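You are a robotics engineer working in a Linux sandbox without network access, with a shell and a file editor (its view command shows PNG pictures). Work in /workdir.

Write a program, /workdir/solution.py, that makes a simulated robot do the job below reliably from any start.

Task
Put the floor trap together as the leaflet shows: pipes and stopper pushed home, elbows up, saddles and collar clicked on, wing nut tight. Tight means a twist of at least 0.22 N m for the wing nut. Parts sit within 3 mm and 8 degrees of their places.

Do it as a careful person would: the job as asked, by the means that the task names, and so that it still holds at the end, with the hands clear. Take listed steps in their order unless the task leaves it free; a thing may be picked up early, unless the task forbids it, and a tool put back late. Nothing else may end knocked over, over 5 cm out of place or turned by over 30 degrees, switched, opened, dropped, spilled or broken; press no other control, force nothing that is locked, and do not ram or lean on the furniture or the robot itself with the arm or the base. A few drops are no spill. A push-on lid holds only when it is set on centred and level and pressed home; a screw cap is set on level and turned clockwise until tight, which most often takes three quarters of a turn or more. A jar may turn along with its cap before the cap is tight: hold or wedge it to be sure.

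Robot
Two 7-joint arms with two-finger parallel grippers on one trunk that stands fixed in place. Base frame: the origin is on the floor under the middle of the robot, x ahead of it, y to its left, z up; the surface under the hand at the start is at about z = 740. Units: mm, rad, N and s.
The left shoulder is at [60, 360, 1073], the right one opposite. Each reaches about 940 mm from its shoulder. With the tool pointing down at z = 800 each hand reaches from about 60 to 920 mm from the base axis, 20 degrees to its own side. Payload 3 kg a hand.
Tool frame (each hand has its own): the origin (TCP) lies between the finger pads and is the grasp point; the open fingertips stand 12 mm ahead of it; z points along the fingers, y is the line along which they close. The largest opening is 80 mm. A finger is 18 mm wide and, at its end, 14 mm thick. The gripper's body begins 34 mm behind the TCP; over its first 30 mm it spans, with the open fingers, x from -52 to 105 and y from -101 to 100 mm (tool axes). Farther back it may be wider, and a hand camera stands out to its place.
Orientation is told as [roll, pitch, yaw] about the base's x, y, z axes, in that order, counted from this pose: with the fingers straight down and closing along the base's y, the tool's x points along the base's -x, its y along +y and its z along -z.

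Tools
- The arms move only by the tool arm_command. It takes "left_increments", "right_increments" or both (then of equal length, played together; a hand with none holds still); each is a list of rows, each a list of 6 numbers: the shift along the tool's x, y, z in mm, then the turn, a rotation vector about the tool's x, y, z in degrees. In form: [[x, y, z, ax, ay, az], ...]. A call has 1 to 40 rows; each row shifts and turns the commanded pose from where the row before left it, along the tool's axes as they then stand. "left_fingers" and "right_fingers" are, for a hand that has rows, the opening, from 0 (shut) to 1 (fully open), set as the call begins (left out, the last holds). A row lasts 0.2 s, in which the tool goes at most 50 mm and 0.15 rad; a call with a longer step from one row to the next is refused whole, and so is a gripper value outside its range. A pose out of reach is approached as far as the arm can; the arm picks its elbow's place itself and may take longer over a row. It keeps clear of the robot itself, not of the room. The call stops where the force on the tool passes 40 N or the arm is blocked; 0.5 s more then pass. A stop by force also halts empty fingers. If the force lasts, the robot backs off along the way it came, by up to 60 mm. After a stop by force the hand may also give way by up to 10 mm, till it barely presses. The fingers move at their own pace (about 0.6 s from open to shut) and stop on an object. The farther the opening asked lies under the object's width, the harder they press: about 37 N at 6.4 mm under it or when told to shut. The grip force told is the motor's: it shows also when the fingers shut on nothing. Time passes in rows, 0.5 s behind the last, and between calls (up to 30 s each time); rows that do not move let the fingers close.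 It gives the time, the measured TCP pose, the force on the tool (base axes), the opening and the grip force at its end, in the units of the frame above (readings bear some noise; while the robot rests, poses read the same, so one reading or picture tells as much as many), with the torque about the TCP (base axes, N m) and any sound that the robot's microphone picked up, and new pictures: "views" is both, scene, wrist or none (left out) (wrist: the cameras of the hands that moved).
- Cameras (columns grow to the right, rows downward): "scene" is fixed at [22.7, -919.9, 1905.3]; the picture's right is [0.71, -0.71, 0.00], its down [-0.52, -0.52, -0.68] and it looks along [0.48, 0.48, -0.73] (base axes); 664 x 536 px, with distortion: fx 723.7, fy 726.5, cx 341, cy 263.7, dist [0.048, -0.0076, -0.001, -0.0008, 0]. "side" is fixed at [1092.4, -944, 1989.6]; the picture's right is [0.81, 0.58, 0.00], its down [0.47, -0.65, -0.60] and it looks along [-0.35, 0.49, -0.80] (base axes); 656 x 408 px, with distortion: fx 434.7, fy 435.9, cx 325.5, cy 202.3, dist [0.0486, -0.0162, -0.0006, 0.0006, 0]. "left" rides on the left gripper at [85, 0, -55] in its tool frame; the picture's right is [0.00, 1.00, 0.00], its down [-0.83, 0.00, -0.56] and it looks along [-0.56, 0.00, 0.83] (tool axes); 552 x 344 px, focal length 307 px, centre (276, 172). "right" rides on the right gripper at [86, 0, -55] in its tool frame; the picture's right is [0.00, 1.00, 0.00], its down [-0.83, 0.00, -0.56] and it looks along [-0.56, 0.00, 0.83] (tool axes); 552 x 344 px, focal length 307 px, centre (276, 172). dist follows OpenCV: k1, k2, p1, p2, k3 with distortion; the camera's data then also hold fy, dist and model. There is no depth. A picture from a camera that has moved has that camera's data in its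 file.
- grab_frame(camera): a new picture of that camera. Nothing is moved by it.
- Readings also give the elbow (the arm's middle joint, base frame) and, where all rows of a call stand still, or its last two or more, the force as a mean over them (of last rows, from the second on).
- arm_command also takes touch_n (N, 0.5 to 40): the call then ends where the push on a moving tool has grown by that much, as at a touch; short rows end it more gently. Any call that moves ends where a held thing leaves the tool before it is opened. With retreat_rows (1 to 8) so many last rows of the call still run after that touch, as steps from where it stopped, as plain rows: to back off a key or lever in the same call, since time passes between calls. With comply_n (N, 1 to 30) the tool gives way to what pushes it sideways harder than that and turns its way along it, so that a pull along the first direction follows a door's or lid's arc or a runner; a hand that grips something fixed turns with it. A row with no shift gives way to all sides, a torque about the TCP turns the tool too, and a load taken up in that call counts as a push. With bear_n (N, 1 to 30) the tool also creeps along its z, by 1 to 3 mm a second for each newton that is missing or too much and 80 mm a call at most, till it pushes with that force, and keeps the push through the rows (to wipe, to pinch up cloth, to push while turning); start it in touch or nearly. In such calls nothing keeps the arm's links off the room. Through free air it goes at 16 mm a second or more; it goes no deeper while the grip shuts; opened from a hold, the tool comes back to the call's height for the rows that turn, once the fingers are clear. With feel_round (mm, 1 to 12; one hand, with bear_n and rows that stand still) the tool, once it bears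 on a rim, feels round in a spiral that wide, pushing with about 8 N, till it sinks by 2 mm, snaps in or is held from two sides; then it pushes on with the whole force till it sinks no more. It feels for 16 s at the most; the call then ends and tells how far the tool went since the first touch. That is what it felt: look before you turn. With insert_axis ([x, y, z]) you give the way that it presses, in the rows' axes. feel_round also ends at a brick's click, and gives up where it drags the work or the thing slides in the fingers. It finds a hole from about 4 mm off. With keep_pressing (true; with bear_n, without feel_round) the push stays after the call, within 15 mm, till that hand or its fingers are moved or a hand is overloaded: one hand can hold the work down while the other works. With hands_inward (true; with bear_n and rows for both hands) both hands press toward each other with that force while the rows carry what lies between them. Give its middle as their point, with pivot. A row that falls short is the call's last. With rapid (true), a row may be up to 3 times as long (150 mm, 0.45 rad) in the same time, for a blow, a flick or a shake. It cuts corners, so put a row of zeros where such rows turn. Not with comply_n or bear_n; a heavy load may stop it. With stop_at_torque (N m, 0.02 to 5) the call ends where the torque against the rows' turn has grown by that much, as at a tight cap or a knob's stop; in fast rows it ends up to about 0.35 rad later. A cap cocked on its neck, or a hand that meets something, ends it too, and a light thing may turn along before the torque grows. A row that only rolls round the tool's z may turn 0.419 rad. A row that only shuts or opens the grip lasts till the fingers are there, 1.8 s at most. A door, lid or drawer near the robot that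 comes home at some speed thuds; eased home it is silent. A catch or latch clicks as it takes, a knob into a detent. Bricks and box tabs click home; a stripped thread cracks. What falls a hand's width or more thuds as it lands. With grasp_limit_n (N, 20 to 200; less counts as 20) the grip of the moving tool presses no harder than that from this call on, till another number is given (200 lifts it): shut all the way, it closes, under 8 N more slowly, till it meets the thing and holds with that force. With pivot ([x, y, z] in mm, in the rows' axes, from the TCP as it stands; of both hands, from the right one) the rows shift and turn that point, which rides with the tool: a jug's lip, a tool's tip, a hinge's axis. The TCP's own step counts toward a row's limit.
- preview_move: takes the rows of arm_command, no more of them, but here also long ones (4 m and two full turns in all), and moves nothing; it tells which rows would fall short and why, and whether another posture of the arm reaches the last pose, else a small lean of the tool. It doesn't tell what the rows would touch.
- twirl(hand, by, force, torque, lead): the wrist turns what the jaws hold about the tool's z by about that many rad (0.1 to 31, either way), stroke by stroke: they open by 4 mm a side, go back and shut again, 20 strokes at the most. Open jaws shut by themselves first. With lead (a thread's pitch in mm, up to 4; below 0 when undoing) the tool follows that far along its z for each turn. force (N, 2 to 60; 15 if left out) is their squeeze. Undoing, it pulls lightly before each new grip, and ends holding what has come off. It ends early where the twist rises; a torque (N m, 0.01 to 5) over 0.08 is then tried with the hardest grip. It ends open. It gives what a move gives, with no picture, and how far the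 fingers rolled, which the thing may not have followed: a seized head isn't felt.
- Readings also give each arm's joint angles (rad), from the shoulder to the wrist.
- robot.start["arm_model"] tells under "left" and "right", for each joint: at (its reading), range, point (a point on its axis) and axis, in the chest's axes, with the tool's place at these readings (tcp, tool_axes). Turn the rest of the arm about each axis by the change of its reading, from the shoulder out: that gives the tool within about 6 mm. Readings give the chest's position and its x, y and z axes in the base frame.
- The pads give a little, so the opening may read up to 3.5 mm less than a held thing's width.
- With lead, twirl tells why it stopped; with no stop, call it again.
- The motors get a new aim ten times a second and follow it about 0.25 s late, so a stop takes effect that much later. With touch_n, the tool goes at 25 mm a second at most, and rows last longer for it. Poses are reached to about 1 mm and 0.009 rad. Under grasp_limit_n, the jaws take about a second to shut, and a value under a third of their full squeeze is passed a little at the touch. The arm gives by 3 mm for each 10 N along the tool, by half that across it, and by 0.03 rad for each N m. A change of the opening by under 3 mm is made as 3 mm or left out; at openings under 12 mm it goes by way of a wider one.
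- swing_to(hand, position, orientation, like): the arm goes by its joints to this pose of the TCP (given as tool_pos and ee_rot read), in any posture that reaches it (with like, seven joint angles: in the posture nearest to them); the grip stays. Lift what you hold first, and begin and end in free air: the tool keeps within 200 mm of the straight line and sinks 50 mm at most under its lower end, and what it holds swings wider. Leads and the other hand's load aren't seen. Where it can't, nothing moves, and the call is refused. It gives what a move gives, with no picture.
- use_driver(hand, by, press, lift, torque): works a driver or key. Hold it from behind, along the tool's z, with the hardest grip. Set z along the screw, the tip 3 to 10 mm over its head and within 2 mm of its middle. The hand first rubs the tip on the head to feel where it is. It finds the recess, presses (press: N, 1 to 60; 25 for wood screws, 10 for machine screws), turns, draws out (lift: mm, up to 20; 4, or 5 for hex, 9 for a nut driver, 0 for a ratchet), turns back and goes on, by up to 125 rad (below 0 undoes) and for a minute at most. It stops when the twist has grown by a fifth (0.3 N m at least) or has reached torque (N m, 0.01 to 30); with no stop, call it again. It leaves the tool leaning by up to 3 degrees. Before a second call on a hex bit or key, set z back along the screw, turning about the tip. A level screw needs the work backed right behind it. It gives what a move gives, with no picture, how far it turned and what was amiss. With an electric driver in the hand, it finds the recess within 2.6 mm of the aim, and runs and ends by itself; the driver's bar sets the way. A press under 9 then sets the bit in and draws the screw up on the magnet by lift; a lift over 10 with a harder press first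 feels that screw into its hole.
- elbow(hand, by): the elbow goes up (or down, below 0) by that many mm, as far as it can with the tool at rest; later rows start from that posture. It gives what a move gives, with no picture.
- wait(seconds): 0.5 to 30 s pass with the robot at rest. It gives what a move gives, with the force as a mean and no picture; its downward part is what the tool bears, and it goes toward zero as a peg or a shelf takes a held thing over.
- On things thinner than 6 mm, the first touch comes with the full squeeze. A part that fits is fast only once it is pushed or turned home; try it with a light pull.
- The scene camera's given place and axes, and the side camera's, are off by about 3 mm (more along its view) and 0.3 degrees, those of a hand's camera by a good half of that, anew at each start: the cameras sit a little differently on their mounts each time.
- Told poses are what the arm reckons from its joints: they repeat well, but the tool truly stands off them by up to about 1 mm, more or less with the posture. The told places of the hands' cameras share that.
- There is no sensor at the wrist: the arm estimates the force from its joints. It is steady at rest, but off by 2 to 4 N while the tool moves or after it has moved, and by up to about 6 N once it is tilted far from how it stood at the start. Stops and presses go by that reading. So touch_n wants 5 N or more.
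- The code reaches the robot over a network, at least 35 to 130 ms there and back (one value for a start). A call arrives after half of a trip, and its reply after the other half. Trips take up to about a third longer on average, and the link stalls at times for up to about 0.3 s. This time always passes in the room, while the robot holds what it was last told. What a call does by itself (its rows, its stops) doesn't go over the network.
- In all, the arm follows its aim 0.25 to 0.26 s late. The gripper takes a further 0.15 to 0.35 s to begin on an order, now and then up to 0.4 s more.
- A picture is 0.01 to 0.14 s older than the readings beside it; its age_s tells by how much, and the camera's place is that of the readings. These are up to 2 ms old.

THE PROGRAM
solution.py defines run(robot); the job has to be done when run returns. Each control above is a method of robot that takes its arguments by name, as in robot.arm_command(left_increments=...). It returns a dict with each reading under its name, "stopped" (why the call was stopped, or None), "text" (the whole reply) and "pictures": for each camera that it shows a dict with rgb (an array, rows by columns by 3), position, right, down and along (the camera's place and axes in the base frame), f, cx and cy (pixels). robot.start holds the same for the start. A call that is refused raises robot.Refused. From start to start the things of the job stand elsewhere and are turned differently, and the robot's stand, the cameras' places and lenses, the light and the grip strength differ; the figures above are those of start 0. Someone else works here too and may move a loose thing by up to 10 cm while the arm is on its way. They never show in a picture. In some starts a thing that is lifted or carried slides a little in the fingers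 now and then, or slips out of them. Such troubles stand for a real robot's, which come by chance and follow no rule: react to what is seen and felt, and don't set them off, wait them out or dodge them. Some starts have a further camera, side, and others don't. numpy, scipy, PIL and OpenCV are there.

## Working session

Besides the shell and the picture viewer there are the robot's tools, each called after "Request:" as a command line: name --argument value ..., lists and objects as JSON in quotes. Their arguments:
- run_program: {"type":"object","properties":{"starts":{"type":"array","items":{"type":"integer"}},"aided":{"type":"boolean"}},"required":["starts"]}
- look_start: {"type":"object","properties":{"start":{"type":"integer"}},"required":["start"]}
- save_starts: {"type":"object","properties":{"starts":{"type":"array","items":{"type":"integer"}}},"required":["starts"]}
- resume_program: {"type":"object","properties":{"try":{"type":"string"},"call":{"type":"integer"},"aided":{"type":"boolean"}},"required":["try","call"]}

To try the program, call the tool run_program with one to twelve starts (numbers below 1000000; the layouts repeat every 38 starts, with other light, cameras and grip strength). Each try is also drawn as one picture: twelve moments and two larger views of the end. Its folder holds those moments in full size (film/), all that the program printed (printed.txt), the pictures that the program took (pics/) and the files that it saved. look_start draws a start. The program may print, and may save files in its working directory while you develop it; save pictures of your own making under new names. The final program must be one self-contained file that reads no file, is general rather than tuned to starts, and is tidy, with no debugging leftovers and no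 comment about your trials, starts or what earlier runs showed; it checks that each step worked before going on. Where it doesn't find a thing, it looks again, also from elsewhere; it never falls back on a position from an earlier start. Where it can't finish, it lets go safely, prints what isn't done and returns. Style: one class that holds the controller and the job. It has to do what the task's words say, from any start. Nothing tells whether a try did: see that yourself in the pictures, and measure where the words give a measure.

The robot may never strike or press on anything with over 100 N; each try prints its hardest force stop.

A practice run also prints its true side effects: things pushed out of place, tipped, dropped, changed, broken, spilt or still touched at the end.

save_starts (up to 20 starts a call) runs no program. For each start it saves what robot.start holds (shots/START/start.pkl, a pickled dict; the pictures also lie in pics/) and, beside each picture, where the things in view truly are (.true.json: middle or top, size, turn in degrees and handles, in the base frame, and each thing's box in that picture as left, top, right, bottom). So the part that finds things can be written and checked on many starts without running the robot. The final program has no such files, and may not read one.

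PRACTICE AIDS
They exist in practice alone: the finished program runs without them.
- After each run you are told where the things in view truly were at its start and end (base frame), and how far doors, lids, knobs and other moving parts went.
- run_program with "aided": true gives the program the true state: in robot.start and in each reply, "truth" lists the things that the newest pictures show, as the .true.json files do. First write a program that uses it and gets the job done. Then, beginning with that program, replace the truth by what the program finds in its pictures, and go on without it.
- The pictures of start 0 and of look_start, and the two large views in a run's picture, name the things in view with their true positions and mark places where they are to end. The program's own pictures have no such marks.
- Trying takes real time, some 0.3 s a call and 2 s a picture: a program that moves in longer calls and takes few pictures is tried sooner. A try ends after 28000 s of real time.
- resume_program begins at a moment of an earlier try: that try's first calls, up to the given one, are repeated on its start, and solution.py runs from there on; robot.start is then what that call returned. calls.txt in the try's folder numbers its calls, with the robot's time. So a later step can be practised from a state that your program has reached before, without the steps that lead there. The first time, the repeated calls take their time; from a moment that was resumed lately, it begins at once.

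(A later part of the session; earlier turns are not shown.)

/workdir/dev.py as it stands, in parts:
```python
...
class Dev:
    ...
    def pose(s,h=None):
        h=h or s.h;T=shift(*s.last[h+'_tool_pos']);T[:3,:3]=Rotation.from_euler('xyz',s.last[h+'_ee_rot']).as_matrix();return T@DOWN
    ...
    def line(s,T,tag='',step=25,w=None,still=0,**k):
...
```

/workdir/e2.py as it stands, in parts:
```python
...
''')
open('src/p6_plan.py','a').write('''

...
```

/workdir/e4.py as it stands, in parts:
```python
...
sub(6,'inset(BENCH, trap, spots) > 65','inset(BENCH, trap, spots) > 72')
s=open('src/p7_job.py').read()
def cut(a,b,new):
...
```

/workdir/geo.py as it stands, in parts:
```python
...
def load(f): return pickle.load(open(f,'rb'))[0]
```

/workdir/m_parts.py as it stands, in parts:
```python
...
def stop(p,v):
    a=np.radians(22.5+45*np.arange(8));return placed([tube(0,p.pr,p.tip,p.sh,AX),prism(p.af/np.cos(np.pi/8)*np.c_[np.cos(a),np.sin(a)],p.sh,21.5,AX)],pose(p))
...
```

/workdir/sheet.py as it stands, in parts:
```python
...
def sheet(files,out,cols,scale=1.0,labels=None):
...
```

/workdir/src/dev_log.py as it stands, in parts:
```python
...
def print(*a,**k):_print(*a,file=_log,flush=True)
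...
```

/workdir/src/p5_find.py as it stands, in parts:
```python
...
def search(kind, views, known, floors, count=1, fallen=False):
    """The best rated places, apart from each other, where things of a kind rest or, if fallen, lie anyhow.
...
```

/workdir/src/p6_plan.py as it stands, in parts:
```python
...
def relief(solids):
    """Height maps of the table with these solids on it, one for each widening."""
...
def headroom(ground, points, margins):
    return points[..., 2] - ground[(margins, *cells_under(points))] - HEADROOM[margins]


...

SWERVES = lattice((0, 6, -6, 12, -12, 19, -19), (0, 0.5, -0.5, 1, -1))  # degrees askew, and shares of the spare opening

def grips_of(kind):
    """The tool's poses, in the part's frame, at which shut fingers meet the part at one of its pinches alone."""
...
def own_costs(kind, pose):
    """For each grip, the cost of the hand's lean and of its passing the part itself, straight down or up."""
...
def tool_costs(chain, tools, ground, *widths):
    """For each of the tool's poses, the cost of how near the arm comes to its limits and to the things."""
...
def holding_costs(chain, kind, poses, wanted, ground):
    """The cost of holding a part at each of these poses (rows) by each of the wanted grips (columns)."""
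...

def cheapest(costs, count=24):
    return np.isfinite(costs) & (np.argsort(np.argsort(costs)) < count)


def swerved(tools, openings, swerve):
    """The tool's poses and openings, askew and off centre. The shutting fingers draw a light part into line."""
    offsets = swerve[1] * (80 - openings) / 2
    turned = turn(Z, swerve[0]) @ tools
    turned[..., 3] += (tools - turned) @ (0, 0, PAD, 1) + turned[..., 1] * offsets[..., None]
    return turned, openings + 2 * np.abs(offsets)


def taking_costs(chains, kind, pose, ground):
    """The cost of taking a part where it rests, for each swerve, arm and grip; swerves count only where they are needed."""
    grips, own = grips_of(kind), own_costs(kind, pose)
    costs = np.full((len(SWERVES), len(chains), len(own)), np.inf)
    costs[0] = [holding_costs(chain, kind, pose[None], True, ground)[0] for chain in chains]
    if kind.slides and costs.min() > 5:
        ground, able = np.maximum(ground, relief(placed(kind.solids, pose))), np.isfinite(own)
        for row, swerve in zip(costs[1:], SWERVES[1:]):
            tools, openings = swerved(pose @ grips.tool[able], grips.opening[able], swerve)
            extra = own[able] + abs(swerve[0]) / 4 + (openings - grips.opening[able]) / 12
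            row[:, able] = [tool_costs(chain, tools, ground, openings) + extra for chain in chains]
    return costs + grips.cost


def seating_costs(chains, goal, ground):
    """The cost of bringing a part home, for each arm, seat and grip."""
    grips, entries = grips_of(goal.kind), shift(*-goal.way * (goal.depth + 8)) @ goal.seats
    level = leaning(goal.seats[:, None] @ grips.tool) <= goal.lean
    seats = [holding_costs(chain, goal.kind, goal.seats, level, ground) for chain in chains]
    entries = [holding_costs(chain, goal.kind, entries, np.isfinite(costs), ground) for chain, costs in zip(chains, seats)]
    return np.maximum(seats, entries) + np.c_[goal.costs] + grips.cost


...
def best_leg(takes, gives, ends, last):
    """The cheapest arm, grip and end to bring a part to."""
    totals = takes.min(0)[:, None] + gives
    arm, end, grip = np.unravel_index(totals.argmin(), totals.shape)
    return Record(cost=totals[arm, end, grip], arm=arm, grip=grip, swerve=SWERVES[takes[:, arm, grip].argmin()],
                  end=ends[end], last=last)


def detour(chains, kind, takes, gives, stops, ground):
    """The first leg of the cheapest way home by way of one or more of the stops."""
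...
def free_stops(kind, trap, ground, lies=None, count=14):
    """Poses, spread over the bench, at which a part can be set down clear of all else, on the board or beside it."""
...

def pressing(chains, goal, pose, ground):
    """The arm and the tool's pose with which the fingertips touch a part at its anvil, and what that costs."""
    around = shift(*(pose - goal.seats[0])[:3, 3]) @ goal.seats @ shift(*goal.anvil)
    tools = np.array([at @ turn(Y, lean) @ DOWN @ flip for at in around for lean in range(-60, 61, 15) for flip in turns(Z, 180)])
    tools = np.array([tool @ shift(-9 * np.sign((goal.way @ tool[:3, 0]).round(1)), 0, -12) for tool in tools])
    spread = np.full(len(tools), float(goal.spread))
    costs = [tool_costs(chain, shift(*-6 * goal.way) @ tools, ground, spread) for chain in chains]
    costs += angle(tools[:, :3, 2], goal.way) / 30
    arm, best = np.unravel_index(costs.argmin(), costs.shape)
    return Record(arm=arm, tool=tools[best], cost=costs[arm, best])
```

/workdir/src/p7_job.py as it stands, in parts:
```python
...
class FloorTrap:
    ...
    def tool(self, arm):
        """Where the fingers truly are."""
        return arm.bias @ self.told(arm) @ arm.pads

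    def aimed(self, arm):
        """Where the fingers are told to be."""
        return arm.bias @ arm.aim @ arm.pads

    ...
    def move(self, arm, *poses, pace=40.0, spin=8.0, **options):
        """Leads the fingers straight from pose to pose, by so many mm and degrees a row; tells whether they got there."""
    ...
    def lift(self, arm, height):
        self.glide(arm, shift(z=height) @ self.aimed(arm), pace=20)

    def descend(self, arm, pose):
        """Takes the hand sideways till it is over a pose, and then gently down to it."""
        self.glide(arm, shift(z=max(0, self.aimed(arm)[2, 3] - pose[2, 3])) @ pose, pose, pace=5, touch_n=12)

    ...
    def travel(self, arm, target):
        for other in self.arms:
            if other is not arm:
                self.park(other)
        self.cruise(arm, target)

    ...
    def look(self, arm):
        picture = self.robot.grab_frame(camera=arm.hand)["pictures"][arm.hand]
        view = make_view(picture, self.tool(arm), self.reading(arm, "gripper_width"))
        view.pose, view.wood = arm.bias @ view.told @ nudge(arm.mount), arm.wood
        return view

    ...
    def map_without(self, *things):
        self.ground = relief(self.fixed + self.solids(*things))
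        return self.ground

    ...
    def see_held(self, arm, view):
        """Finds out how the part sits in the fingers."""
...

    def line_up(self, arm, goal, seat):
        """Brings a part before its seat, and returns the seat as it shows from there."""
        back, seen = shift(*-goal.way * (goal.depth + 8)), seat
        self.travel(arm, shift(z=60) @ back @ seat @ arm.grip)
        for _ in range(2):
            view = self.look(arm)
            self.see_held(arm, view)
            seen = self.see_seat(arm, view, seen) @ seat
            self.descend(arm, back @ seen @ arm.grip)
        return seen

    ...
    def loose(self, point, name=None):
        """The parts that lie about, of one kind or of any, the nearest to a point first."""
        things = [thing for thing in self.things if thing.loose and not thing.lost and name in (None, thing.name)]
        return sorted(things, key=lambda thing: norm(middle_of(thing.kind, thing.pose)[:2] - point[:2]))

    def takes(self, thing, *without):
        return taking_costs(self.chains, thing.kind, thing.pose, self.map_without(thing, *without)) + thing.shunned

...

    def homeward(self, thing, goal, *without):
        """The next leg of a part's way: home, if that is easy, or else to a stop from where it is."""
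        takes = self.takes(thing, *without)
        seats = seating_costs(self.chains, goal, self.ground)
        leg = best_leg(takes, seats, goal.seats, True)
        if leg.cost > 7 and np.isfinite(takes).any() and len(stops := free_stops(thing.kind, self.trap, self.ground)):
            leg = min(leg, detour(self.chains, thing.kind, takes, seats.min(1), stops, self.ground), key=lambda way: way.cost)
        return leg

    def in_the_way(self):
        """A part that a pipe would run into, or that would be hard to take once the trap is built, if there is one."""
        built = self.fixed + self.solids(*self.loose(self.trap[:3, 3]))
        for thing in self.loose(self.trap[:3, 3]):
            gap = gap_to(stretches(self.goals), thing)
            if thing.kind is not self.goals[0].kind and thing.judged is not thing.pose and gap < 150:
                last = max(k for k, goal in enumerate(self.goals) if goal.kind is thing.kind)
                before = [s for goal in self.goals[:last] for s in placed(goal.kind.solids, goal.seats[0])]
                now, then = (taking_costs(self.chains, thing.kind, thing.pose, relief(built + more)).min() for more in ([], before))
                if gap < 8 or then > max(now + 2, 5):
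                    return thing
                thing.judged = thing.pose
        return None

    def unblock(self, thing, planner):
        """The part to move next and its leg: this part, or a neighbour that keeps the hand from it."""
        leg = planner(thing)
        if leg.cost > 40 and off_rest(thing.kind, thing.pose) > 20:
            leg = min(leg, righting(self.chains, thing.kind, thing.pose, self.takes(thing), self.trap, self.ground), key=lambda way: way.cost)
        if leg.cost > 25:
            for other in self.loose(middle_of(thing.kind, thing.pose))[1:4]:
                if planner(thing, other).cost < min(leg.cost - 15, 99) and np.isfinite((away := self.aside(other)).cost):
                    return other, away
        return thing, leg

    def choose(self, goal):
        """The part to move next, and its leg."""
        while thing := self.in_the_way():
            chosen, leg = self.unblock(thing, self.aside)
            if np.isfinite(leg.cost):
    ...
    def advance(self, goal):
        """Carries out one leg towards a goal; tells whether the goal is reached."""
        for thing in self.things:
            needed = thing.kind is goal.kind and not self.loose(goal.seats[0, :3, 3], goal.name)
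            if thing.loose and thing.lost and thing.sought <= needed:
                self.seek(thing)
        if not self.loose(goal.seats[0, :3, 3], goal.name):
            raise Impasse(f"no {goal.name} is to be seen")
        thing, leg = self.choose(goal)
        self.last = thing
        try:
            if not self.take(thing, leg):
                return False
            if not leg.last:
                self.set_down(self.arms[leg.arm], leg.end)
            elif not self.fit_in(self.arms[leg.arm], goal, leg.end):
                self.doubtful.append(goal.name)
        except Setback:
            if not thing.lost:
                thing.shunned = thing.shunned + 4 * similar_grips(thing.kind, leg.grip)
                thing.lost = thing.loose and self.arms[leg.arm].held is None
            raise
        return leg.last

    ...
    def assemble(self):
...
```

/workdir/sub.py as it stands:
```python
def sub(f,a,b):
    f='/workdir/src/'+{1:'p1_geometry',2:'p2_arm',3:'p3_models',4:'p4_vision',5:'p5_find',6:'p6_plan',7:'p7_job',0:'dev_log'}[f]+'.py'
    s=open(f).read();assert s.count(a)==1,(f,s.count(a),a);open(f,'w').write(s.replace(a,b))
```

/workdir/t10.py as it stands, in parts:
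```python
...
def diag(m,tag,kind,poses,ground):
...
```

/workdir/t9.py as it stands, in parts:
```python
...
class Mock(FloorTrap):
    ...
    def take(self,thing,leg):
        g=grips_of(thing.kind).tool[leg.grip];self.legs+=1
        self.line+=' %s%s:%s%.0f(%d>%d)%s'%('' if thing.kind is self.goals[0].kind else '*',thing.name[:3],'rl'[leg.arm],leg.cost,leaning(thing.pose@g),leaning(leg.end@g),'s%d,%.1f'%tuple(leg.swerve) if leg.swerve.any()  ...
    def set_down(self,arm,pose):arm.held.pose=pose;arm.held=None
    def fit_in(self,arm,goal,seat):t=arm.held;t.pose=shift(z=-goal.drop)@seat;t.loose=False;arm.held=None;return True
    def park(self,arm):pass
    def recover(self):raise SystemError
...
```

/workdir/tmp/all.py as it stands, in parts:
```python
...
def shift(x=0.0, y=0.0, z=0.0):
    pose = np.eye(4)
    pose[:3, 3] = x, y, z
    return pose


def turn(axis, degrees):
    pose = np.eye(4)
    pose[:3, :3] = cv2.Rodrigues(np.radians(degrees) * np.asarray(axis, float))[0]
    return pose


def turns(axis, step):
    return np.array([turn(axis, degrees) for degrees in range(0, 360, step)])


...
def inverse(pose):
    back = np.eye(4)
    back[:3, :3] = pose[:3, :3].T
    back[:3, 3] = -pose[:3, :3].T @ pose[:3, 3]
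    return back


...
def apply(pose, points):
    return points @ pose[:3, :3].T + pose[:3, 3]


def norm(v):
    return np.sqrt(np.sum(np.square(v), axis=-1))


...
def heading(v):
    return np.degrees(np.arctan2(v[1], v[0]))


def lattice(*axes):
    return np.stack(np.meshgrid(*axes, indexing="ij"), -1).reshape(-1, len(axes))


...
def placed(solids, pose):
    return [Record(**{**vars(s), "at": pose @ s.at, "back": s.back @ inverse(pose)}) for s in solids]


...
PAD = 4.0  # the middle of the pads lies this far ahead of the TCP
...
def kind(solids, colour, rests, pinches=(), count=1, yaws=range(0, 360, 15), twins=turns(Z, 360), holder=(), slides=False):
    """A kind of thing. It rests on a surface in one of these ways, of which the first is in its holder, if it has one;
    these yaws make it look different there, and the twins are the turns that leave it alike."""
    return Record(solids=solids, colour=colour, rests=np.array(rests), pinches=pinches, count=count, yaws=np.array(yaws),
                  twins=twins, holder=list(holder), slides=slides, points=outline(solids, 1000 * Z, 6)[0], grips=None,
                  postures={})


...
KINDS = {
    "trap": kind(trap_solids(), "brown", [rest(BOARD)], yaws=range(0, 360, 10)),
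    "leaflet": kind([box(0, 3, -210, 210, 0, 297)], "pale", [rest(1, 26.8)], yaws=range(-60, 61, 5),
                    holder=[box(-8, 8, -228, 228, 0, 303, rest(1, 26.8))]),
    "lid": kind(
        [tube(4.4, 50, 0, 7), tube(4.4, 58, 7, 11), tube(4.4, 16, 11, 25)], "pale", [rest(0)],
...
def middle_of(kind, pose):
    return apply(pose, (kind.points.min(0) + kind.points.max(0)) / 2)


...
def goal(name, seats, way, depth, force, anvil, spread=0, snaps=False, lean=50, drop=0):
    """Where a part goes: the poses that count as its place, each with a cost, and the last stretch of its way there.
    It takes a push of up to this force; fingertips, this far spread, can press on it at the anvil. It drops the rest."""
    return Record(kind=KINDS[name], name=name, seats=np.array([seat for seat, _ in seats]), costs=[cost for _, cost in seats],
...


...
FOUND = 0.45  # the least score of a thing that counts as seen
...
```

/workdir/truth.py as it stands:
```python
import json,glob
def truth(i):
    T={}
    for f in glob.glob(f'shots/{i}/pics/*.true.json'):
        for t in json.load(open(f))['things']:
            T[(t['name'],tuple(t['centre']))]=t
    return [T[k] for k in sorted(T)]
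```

```bash
cd /workdir; export OMP_NUM_THREADS=1; python3 - <<'E'
from sub import sub
sub(5,'''    """The best of the fits that start from a pose, with a part turned about its middle, or a large thing moved sideways."""
    middle = shift(*middle_of(kind, pose))
    if kind.pinches:
        tries, leeway = [middle @ turn(Z, yaw) @ inverse(middle) @ pose for yaw in kind.yaws if yaw % 45 == 0], 3
        tries += [pose @ turn(axis, by) for axis in (X, Y, Z) for by in (20, -20, 45, -45, 90, -90, 180) if tilting]
    else:
        tries, leeway = [pose @ shift(y=y) for y in range(-120, 121, 24)], 6
''','''    """The best of the fits that start from a pose, with the thing turned about and, if it is large, moved sideways."""
    middle, leeway = shift(*middle_of(kind, pose)), 3 if kind.pinches else 6
    tries = [middle @ turn(Z, yaw) @ inverse(middle) @ pose for yaw in kind.yaws if yaw % (45 if kind.pinches else 180) == 0]
    if tilting:
        tries += [pose @ turn(axis, by) for axis in (X, Y, Z) for by in (20, -20, 45, -45, 90, -90, 180)]
    if not kind.pinches:
        tries = [pose @ shift(y=y) for pose in tries for y in range(-120, 121, 24)]
''')
sub(7,'''        for kind in 2 * list(KINDS.values()):
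            lost = [thing for thing in self.things if thing.kind is kind and thing.lost]
            for thing, found in zip(lost, self.search(kind, views, len(lost)) if lost else ()):
                if found.score > FOUND:
                    thing.pose, thing.lost = found.pose, False
''','''        for least, kind in product((SURE - 0.1, FOUND), KINDS.values()):
            while lost := [thing for thing in self.things if thing.kind is kind and thing.lost]:
                places = [found for found in self.search(kind, views, len(lost)) if found.score > least]
                for thing, found in zip(lost, places):
                    thing.pose, thing.lost = found.pose, False
                if not places:
                    break
''')
sub(1,'from types import','from itertools import product\nfrom types import')
E
python3 t24.py 0 none > tmp/o0 & python3 t24.py 1 none > tmp/o1; wait; cat tmp/o0 tmp/o1 | tr '\n' ';'; cat > t29.py <<'E'
from t10 import *
class M2(Mock):
    def advance(self,goal):
        try:return super().advance(goal)
        except Impasse:
            g=goal;print(self.line[:14]);ims.append(cv2.applyColorMap(np.clip((self.map_without()[0]-740)*2,0,255).astype(np.uint8)[50:370,65:715][::-1,::-1],cv2.COLORMAP_TURBO))
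            for th in self.loose(g.seats[0,:3,3],g.name):
                ground=self.map_without(th);print(g.name,(inverse(self.trap)@th.pose)[:3,3],th.pose[2,:3],'yaw %.0f'%heading(th.pose[:3,1]));diag(self,'  take',th.kind,th.pose[None],ground)
            raise
    def take_stock(self):
        super().take_stock();print(self.s,[(t.name[:3],(inverse(self.trap)@t.pose)[:2,3].round().tolist()) for t in self.things if 100<(inverse(self.trap)@t.pose)[0,3]<260 and abs((inverse(self.trap)@t.pose)[1,3])<280])
        for th in self.loose(self.trap[:3,3]):
            if not np.isfinite(self.takes(th).min()):print('start',th.name,(inverse(self.trap)@th.pose)[:3,3]);diag(self,'  take',th.kind,th.pose[None],self.ground)
        ims.append(cv2.applyColorMap(np.clip((self.map_without()[0]-740)*2,0,255).astype(np.uint8)[50:370,65:715][::-1,::-1],cv2.COLORMAP_TURBO))
ims=[]
for s in map(int,sys.argv[1:]):
    m=M2(Record(start=st));m.s=s;m.assemble()
sheet(ims,'tmp/a.png',2,0.9,['']*len(ims))
E
python3 t29.py 7 30
```

```text
trap 0.59 0 t 10;trap 0.55 0 t 10;trap 0.60 0 t 9;trap 0.61 0 t 9;trap 0.58 0 t 13;trap 0.63 0 t 9;trap 0.58 0 t 9;trap 0.52 1 t 10;trap 0.56 0 t 10;trap 0.56 0 t 12;7 [('sto', [141.0, 236.0]), ('bun', [181.0, 56.0]), ('lea', [240.0, 30.0])]
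start bung [181.  56. -12.]
  take grips 1972 own 940 body 49 fingers 836 both 49 | r ik 61 +hand 6 +arm 0 best -46 | l ik 0 +hand 0 +arm 0
 7 (694,-80) n
bung [181.  56. -12.] [0. 0. 1.] yaw 26
  take grips 1972 own 940 body 4 fingers 444 both 4 | r ik 61 +hand 0 +arm 0 | l ik 0 +hand 0 +arm 0
Stopping: no grip leads the bung to its place.
Not done: bung, collar, lid, nut
30 [('sto', [186.0, 178.0]), ('sad', [142.0, -266.0]), ('sad', [171.0, -56.0]), ('bun', [197.0, 258.0]), ('lea', [240.0, 30.0])]
start saddle [170.55 -55.84  -3.7 ]
  take grips 950 own 370 body 17 fingers 142 both 15 | r ik 6 +hand 0 +arm 0 | l ik 0 +hand 0 +arm 0
30 (695,-30) n
saddle [170.55 -55.84  -3.7 ] [-1.    0.   -0.02] yaw 37
  take grips 950 own 370 body 6 fingers 120 both 6 | r ik 6 +hand 0 +arm 0 | l ik 0 +hand 0 +arm 0
Stopping: no grip leads the saddle to its place.
Not done: saddle, bung, bung, bung, collar, lid, nut
```

View /workdir/tmp/a.png

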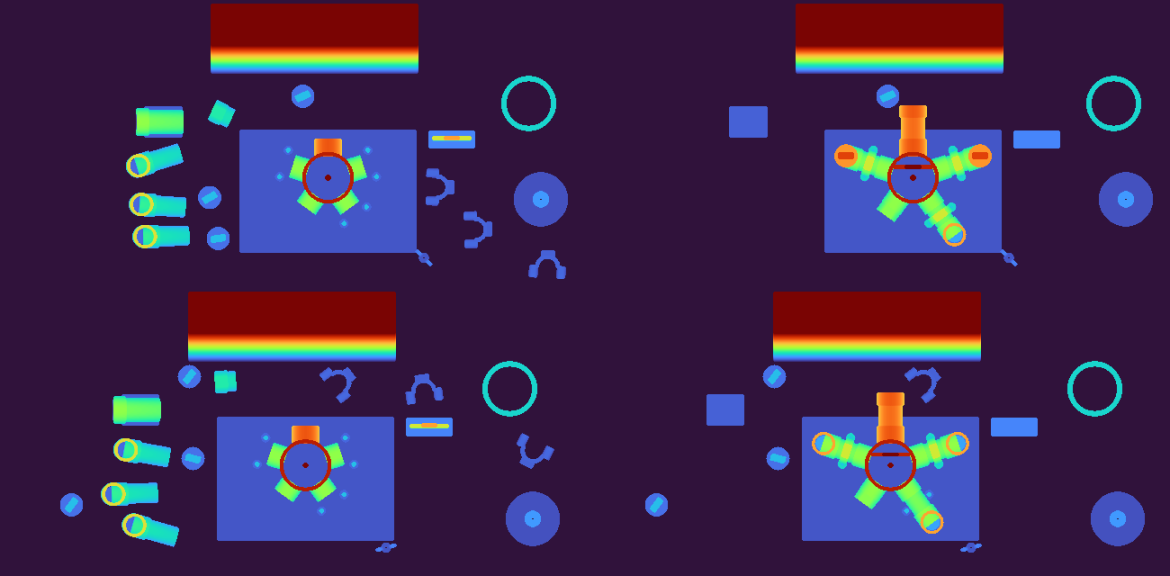

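```bash
cd /workdir; python3 - <<'E'
import re
for l in open('tmp/plan38.txt'):
    h=[m.group(0) for m in re.finditer(r'\*?[a-z]+:[rl](\d+)\([0-9>]*\)(s[-0-9,.]*)?',l) if int(m.group(1))>=18 or m.group(2)]
    if h:print(l[:13],' '.join(h))
E
```

```text
 2 (644,-80)  *bun:r27(14>14)s-19,-0.5 sad:r20(5>5)
 4 (644,-80)  *sad:r18(5>5)
 5 (694,20) n sad:r18(5>5) sad:r22(36>36)
 8 (644,-80)  *bun:r9(10>10)s0,-0.5
 9 (644,20) n sad:r21(34>34)
20 (694,70) n *sad:r24(18>18)s0,1.0 bun:l9(19>19)s-6,-1.0
22 (694,20) n sad:r21(21>21)
23 (644,-80)  sad:r21(1>1)s0,0.5
24 (644,-80)  *bun:r7(4>4)s-6,0.0
28 (694,-130) *sad:r20(13>13)s-6,0.0
29 (645,-80)  *bun:r10(0>0)s-6,-0.5 sad:r19(0>0)s-6,0.0 bun:l8(29>29)s0,-1.0
31 (644,-80)  bun:l10(25>24)s-6,0.0
34 (644,-30)  *sad:r20(10>10)s6,0.0
36 (644,-30)  *bun:l14(10>10)s12,-1.0
37 (694,20) n *sad:r22(14>13)s-12,0.0 sad:r23(36>36) bun:l7(30>30)s0,0.5
```

```bash
cd /workdir; cat > e5.py <<'E'
from sub import sub
sub(6,'''def pressing(''','''def hauling(chains, ring, takes, thing, ground):
    """The leg that sets a ring over a part, with the haul by which it then draws the part to where a hand gets at it."""
    points, middle = apply(thing.pose, thing.kind.points), middle_of(thing.kind, thing.pose)
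    spots = lattice(*[np.arange(-28, 29, 4.0)] * 2, [0]) + (*middle[:2], points[:, 2].min() + 3.5)
    spots = spots[norm((points - spots[:, None])[..., :2]).max(1) < 48]
    around, best = np.maximum(ground, relief(placed(thing.kind.solids, thing.pose))), Record(cost=np.inf)
    for haul in 150 * turns(Z, 15)[:, :3, 0]:
        track = np.vstack([ring.points[::4] + share * haul for share in np.linspace(0, 1, 8)])
        clear = spots[headroom(ground, track + spots[:, None], 1).min(1) > 0] if len(spots) else spots
        if len(clear):
            spot = clear[np.argmax(clear @ haul)]
            ends = shift(*spot) @ turns(Z, 20)
            then = taking_costs(chains, thing.kind, shift(*0.75 * haul) @ thing.pose, ground).min()
            if then < 25:
                holds = np.array([holding_costs(chain, ring, ends, cheapest(take, 60), around) for chain, take in zip(chains, takes.min(0))])
                holds += [holding_costs(chain, ring, shift(*haul) @ ends, np.isfinite(hold), ground) for chain, hold in zip(chains, holds)]
                leg = Record(**{**vars(best_leg(takes, holds + then, ends, False)), "haul": haul, "load": thing})
                best = min(best, leg, key=cost_of)
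    return best


def pressing(''')
sub(6,'''end=ends[end], last=last)''','''end=ends[end], last=last, load=None)''')
sub(6,'''def cheapest(''','''def cost_of(leg):
    return leg.cost


def cheapest(''')
s=open('src/p7_job.py').read()
def cut(a,b,new):
    global s
    i=s.index(a);j=s.index(b,i);s=s[:i]+new+s[j:]
def rep(a,b):
    global s
    assert s.count(a)==1,(s.count(a),a);s=s.replace(a,b)
s=s.replace("key=lambda way: way.cost","key=cost_of")
rep("then > max(now + 2, 5)","then > max(min(now, 18) + 2, 5)")
rep('''                    return other, away
''','''                    return other, away
        if leg.cost > 40:
            for collar in self.loose(self.trap[:3, 3], "collar"):
                haul = hauling(self.chains, collar.kind, self.takes(collar), thing, self.map_without(collar, thing))
                if haul.cost < leg.cost:
                    return collar, haul
''')
rep('''"""The part to move next and its leg: this part, or a neighbour that keeps the hand from it."""''','''"""The part to move next and its leg: this part, a neighbour that keeps the hand from it, or the collar to fetch it."""''')
rep('''            if not leg.last:
                self.set_down(''','''            if leg.load:
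                self.haul(self.arms[leg.arm], leg)
            elif not leg.last:
                self.set_down(''')
rep('''    def line_up(''','''    def haul(self, arm, leg):
        """Sets the held collar over a part that no hand gets at, draws the part nearer, and puts the collar back."""
        self.travel(arm, shift(z=60) @ leg.end @ arm.grip)
        self.see_held(arm, self.look(arm))
        self.descend(arm, leg.end @ arm.grip)
        self.move(arm, shift(*leg.haul) @ self.aimed(arm), pace=4, touch_n=12)
        leg.load.pose = shift(*0.75 * leg.haul) @ leg.load.pose
        self.lift(arm, 70)
        self.map_without(arm.held)
        leg.load.lost = True
        self.set_down(arm, arm.held.pose)

    def line_up(''')
open('src/p7_job.py','w').write(s)
E
python3 e5.py; python3 - <<'E'
s=open('/workdir/t9.py').read()
s=s.replace("    def park(self","    def haul(self,arm,leg):leg.load.pose=shift(*0.75*leg.haul)@leg.load.pose;arm.held=None;self.line+='HAUL%s'%leg.haul.round()\n    def park(self");open('/workdir/t9.py','w').write(s)
E
export OMP_NUM_THREADS=1; python3 t9.py 7 2 > tmp/o0 & python3 t9.py 30 20 > tmp/o1; wait; cat tmp/o0 tmp/o1
```

```text
 7 (694,-80) n16 baf:r1(7>10) out:l6(1>2) out:r2(12>14) sto:l7(10>10) sto:l3(19>19) bra:l6(3>3) bra:r1(3>0) bra:l4(3>0) bra:l1(3>0) sad:r12(26>64) sad:r1(10>10) sad:r12(21>69) sad:l1(10>10) sad:r13(15>75) sad:r1(10>10) bun:r2(10>10) bun:l1(0>0) legs 17 t23 !!! Stopping: no grip leads the bung to its place.
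Not done: bung, collar, lid, nut
 2 (644,-80) n16 *bun:r27(14>14)s-19,-0.5 baf:r1(7>10) out:l4(11>31) sto:l7(10>10) sto:l3(19>19) bra:l6(3>3) bra:r1(3>0) bra:l1(3>0) bra:l1(3>0) sad:r20(5>5) sad:r12(26>64) sad:r1(10>10) sad:r16(3>3) sad:l12(26>64) sad:l1(10>10) sad:r13(15>75) sad:r1(10>10) bun:r1(0>0) bun:l1(0>0) bun:l1(0>0) col:r3(20>20) lid:r1(0>0) nut:r0(0>0) legs 23 t27 
30 (695,-30) n16 baf:r1(7>10) out:l8(1>2) out:r3(19>26) sto:l8(19>19) sto:l3(19>19) bra:l6(3>3) bra:r1(3>0) bra:l2(3>0) bra:l1(3>0) sad:r17(3>3) sad:r12(26>64) sad:r1(10>10) sad:r12(21>69) sad:l1(10>10) legs 14 t15 !!! Stopping: no grip leads the saddle to its place.
Not done: saddle, bung, bung, bung, collar, lid, nut
20 (694,70) n16 *sad:r24(18>18)s0,1.0 baf:r1(2>0) out:l2(11>14) sto:l3(19>19) bra:l6(22>19) bra:l1(3>0) bra:l1(3>0) sad:r12(26>64) sad:r1(10>10) sad:l17(0>0) sad:l12(26>64) sad:l1(10>10) sad:r12(26>64) sad:r1(10>10) bun:l9(19>19)s-6,-1.0 bun:l1(0>0) bun:l1(0>0) col:r4(30>30) lid:r1(0>0) nut:r0(0>0) legs 20 t16 
```

```bash
cd /workdir; export OMP_NUM_THREADS=1; cat > t30.py <<'E'
from t10 import *
for s,n in((7,'bung'),(30,'saddle')):
    m=Mock(Record(start=st));m.s=s;m.take_stock();th=min((t for t in m.things if t.name==n),key=lambda t:norm(t.pose[:2,3]-m.trap[:2,3]-(175,0)));col=m.loose(m.trap[:3,3],'collar')[0];ring=col.kind
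    takes=m.takes(col);ground=m.map_without(col,th);print(s,'take collar',takes.min((0,2)),col.pose[:3,3])
    points,middle=apply(th.pose,th.kind.points),middle_of(th.kind,th.pose)
    spots=lattice(*[np.arange(-28,29,4.0)]*2,[0])+(*middle[:2],points[:,2].min()+3.5);spots=spots[norm((points-spots[:,None])[...,:2]).max(1)<48];print(len(spots),spots.mean(0)-m.trap[:3,3])
    for haul in 150*turns(Z,15)[:,:3,0]:
        track=np.vstack([ring.points[::4]+share*haul for share in np.linspace(0,1,8)]);h=headroom(ground,track+spots[:,None],1).min(1)
        if h.max()>-8:
            print(haul.round(),h.max(),(h>0).sum(),taking_costs(m.chains,th.kind,shift(*.75*haul)@th.pose,ground).min())
            if (h>0).any():c=spots[h>0];diag(m,'   ',ring,shift(*c[np.argmax(c@haul)])@turns(Z,20)[:1],ground)
E
python3 t30.py
```

```text
7 take collar [0.31  inf] [ 859. -526.  740.]
121 [181.   56.   -8.5]
[  -0. -150.    0.] 0.5 11 8.818908863251153
    grips 1296 own 792 body 147 fingers 596 both 147 | r ik 138 +hand 8 +arm 0 best -38 | l ik 48 +hand 1 +arm 1
30 take collar [0.3 inf] [ 865. -484.  740.]
7 [181.02 -70.84  -8.42]
```

```bash
cd /workdir; cat > e6.py <<'E'
from sub import sub
s=open('src/p6_plan.py').read()
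def cut(a,b,new):
    global s
    i=s.index(a);j=s.index(b,i);s=s[:i]+new+s[j:]
def rep(a,b):
    global s
    assert s.count(a)==1,(s.count(a),a);s=s.replace(a,b)
cut("def hauling(","def pressing(",'''def hauling(chains, ring, thing, ground):
    """Where to set a ring over a part, and by how much to draw it then so that a hand gets at the part."""
    points, middle = apply(thing.pose, thing.kind.points), middle_of(thing.kind, thing.pose)
    spots = lattice(*[np.arange(-28, 29, 2.0)] * 2, [0]) + (*middle[:2], points[:, 2].min() + 5)
    spots = spots[norm((points[::3] - spots[:, None])[..., :2]).max(1) < 48]
    around, best = np.maximum(ground, relief(placed(thing.kind.solids, thing.pose))), Record(cost=np.inf)
    for length, way in product((150, 115), turns(Z, 15)[:, :3, 0]) if len(spots) else ():
        track = np.vstack([ring.points[::4] + gone * way for gone in np.linspace(0, length, 6)])
        clear = spots[headroom(ground, track + spots[:, None], 0).min(1) > 0]
        if len(clear):
            ends, drawn = shift(*clear[np.argmax(clear @ way)]) @ turns(Z, 20), shift(*(length - 10) * way) @ thing.pose
            costs = np.array([holding_costs(chain, ring, ends, True, around) for chain in chains])
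            costs += [holding_costs(chain, ring, shift(*length * way) @ ends, np.isfinite(cost), ground) for chain, cost in zip(chains, costs)]
            if costs.min() < best.cost:
                costs += taking_costs(chains, thing.kind, drawn, ground).min()
                best = min(best, Record(cost=costs.min(), costs=costs, ends=ends, haul=length * way, load=thing), key=cost_of)
    return best


''')
rep("last=last, load=None)","last=last, tow=None)")
rep('''SWERVES = lattice((0, 6, -6, 12, -12, 19, -19), (0, 0.5, -0.5, 1, -1))  # degrees askew, and shares of the spare opening''',
'''SWERVES = np.vstack([lattice((0,), (0, 6, -6, 12, -12, 19, -19), (0, 0.5, -0.5, 1, -1)),
                     lattice((8, -8, 15, -15), (0, 9, -9, 18, -18), (0, 0.7, -0.7))])  # degrees of roll and yaw, and an offset''')
cut("def swerved(","def seating_costs(",'''def swerved(tools, openings, swerve):
    """The tool's poses and openings, askew and off centre. The shutting fingers draw a light part into line."""
    offsets = swerve[2] * (80 - openings) / 2
    turned = turn(Z, swerve[1]) @ tools @ turn(X, swerve[0])
    turned[..., 3] += (tools - turned) @ (0, 0, PAD, 1) + turned[..., 1] * offsets[..., None]
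    return turned, openings + 2 * np.abs(offsets)


def taking_costs(chains, kind, pose, ground):
    """The cost of taking a part where it rests, for each swerve, arm and grip; swerves count only where they are needed."""
    grips, own = grips_of(kind), own_costs(kind, pose)
    costs = np.full((len(SWERVES), len(chains), len(own)), np.inf)
    costs[0] = [holding_costs(chain, kind, pose[None], True, ground)[0] for chain in chains]
    if kind.slides and costs.min() > 5:
        ground, able = np.maximum(ground, relief(placed(kind.solids, pose))), np.isfinite(own)
        for row, swerve in zip(costs[1:], SWERVES[1:]):
            if not swerve[0] or costs.min() > 12:
                tools, openings = swerved(pose @ grips.tool[able], grips.opening[able], swerve)
                extra = own[able] + abs(swerve[0]) / 2 + abs(swerve[1]) / 4 + (openings - grips.opening[able]) / 12
                row[:, able] = [tool_costs(chain, tools, ground, openings) + extra for chain in chains]
    return costs + grips.cost


''')
open('src/p6_plan.py','w').write(s)
s=open('src/p7_job.py').read()
cut("    def homeward(","    def in_the_way(",'''    def route(self, thing, ends, costs, *without):
        """The next leg of a part's way to one of these ends: the last, if that is easy, or else one to a stop."""
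        takes = self.takes(thing, *without)
        leg = best_leg(takes, costs, ends, True)
        if leg.cost > 7 and np.isfinite(takes).any() and len(stops := free_stops(thing.kind, self.trap, self.ground)):
            leg = min(leg, detour(self.chains, thing.kind, takes, costs.min(1), stops, self.ground), key=cost_of)
        return leg

    def homeward(self, thing, goal, *without):
        return self.route(thing, goal.seats, seating_costs(self.chains, goal, self.map_without(thing, *without)), *without)

''')
cut('''                haul = hauling(''','''        return thing, leg

    def choose''','''                tow = hauling(self.chains, collar.kind, thing, self.map_without(collar, thing))
                if tow.cost < leg.cost and (way := self.route(collar, tow.ends, tow.costs)).cost < leg.cost:
                    way.tow, way.last = tow if way.last else None, False
                    return collar, way
''')
rep("if leg.load:","if leg.tow:")
rep("shift(*leg.haul) @ self.aimed(arm)","shift(*leg.tow.haul) @ self.aimed(arm)")
rep("leg.load.pose = shift(*0.75 * leg.haul) @ leg.load.pose","leg.tow.load.pose = shift(*leg.tow.haul) @ leg.tow.load.pose")
rep("leg.load.lost = True","leg.tow.load.lost = True")
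open('src/p7_job.py','w').write(s)
s=open('t9.py').read().replace("leg.load.pose=shift(*0.75*leg.haul)@leg.load.pose","leg.tow.load.pose=shift(*0.92*leg.tow.haul)@leg.tow.load.pose").replace("%leg.haul","%leg.tow.haul").replace("'s%d,%.1f'","'s%d,%d,%.1f'");open('t9.py','w').write(s)
E
python3 e6.py; export OMP_NUM_THREADS=1; python3 t9.py 7 2 > tmp/o0 & python3 t9.py 30 20 > tmp/o1; wait; cat tmp/o0 tmp/o1 | sed 's/ baf.*legs/ ... legs/'
```

```text
 7 (694,-80) n16 ... legs 17 t38 !!! Stopping: no grip leads the bung to its place.
Not done: bung, collar, lid, nut
 2 (644,-80) n16 *bun:r24(0>0)s-15,0,-0.7 ... legs 23 t27 
30 (695,-30) n16 ... legs 14 t19 !!! Stopping: no grip leads the saddle to its place.
Not done: saddle, bung, bung, bung, collar, lid, nut
20 (694,70) n16 *sad:r24(18>18)s0,0,1.0 ... legs 20 t18 
```

```bash
cd /workdir && ls && wc -l src/*.py && cat build.sh && cat sub.py && ls runs | tail -20
```

```text
ba.py
base.py
build.sh
crop.py
dev.py
e1.py
e2.py
e3.py
e4.py
e5.py
e6.py
ev.sh
exp.py
geo.py
kin.py
lab.py
last.sh
m_grip.py
m_parts.py
m_trap.py
m_trap2.py
m_trap3.py
m_x.py
meas.py
mon.sh
pics
runs
sheet.py
shots
solution.py
src
start0
sub.py
t1.py
t10.py
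t11.py
t12.py
t13.py
t14.py
t15.py
t16.py
t17.py
t18.py
t19.py
t2.py
t20.py
t21.py
t22.py
t23.py
t24.py
t25.py
t26.py
t27.py
t28.py
t29.py
t3.py
t30.py
t4.py
t5.py
t6.py
t7.py
t8.py
t9.py
tmp
truth.py
   22 src/dev_feel.py
   23 src/dev_inspect.py
  109 src/dev_log.py
  162 src/p1_geometry.py
   56 src/p2_arm.py
  168 src/p3_models.py
  153 src/p4_vision.py
  170 src/p5_find.py
  283 src/p6_plan.py
  631 src/p7_job.py
 1777 total
#!/bin/bash
# build.sh [resume_run call] ; STOP=name DROP="[('bung',lean,roll,h)]"
cd /workdir; cat src/p[1-7]*.py src/dev_log.py > solution.py
if [ -n "$1" ]; then echo "RESUME=('$1',$2)" >> solution.py; else echo "RESUME=None" >> solution.py; fi
echo "STOP='$STOP'" >> solution.py; echo "DROP=${DROP:-[]}" >> solution.py; python3 -c "import ast;ast.parse(open('solution.py').read())"
def sub(f,a,b):
    f='/workdir/src/'+{1:'p1_geometry',2:'p2_arm',3:'p3_models',4:'p4_vision',5:'p5_find',6:'p6_plan',7:'p7_job',0:'dev_log'}[f]+'.py'
    s=open(f).read();assert s.count(a)==1,(f,s.count(a),a);open(f,'w').write(s.replace(a,b))
014_start28
015_start7
016_start0
017_start0
018_start0
019_start0
020_start0
021_start0
022_start1
022_start3
022_start4
022_start5
022_start6
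022_start8
023_start11
023_start13
023_start14
023_start15
023_start4
023_start9
```

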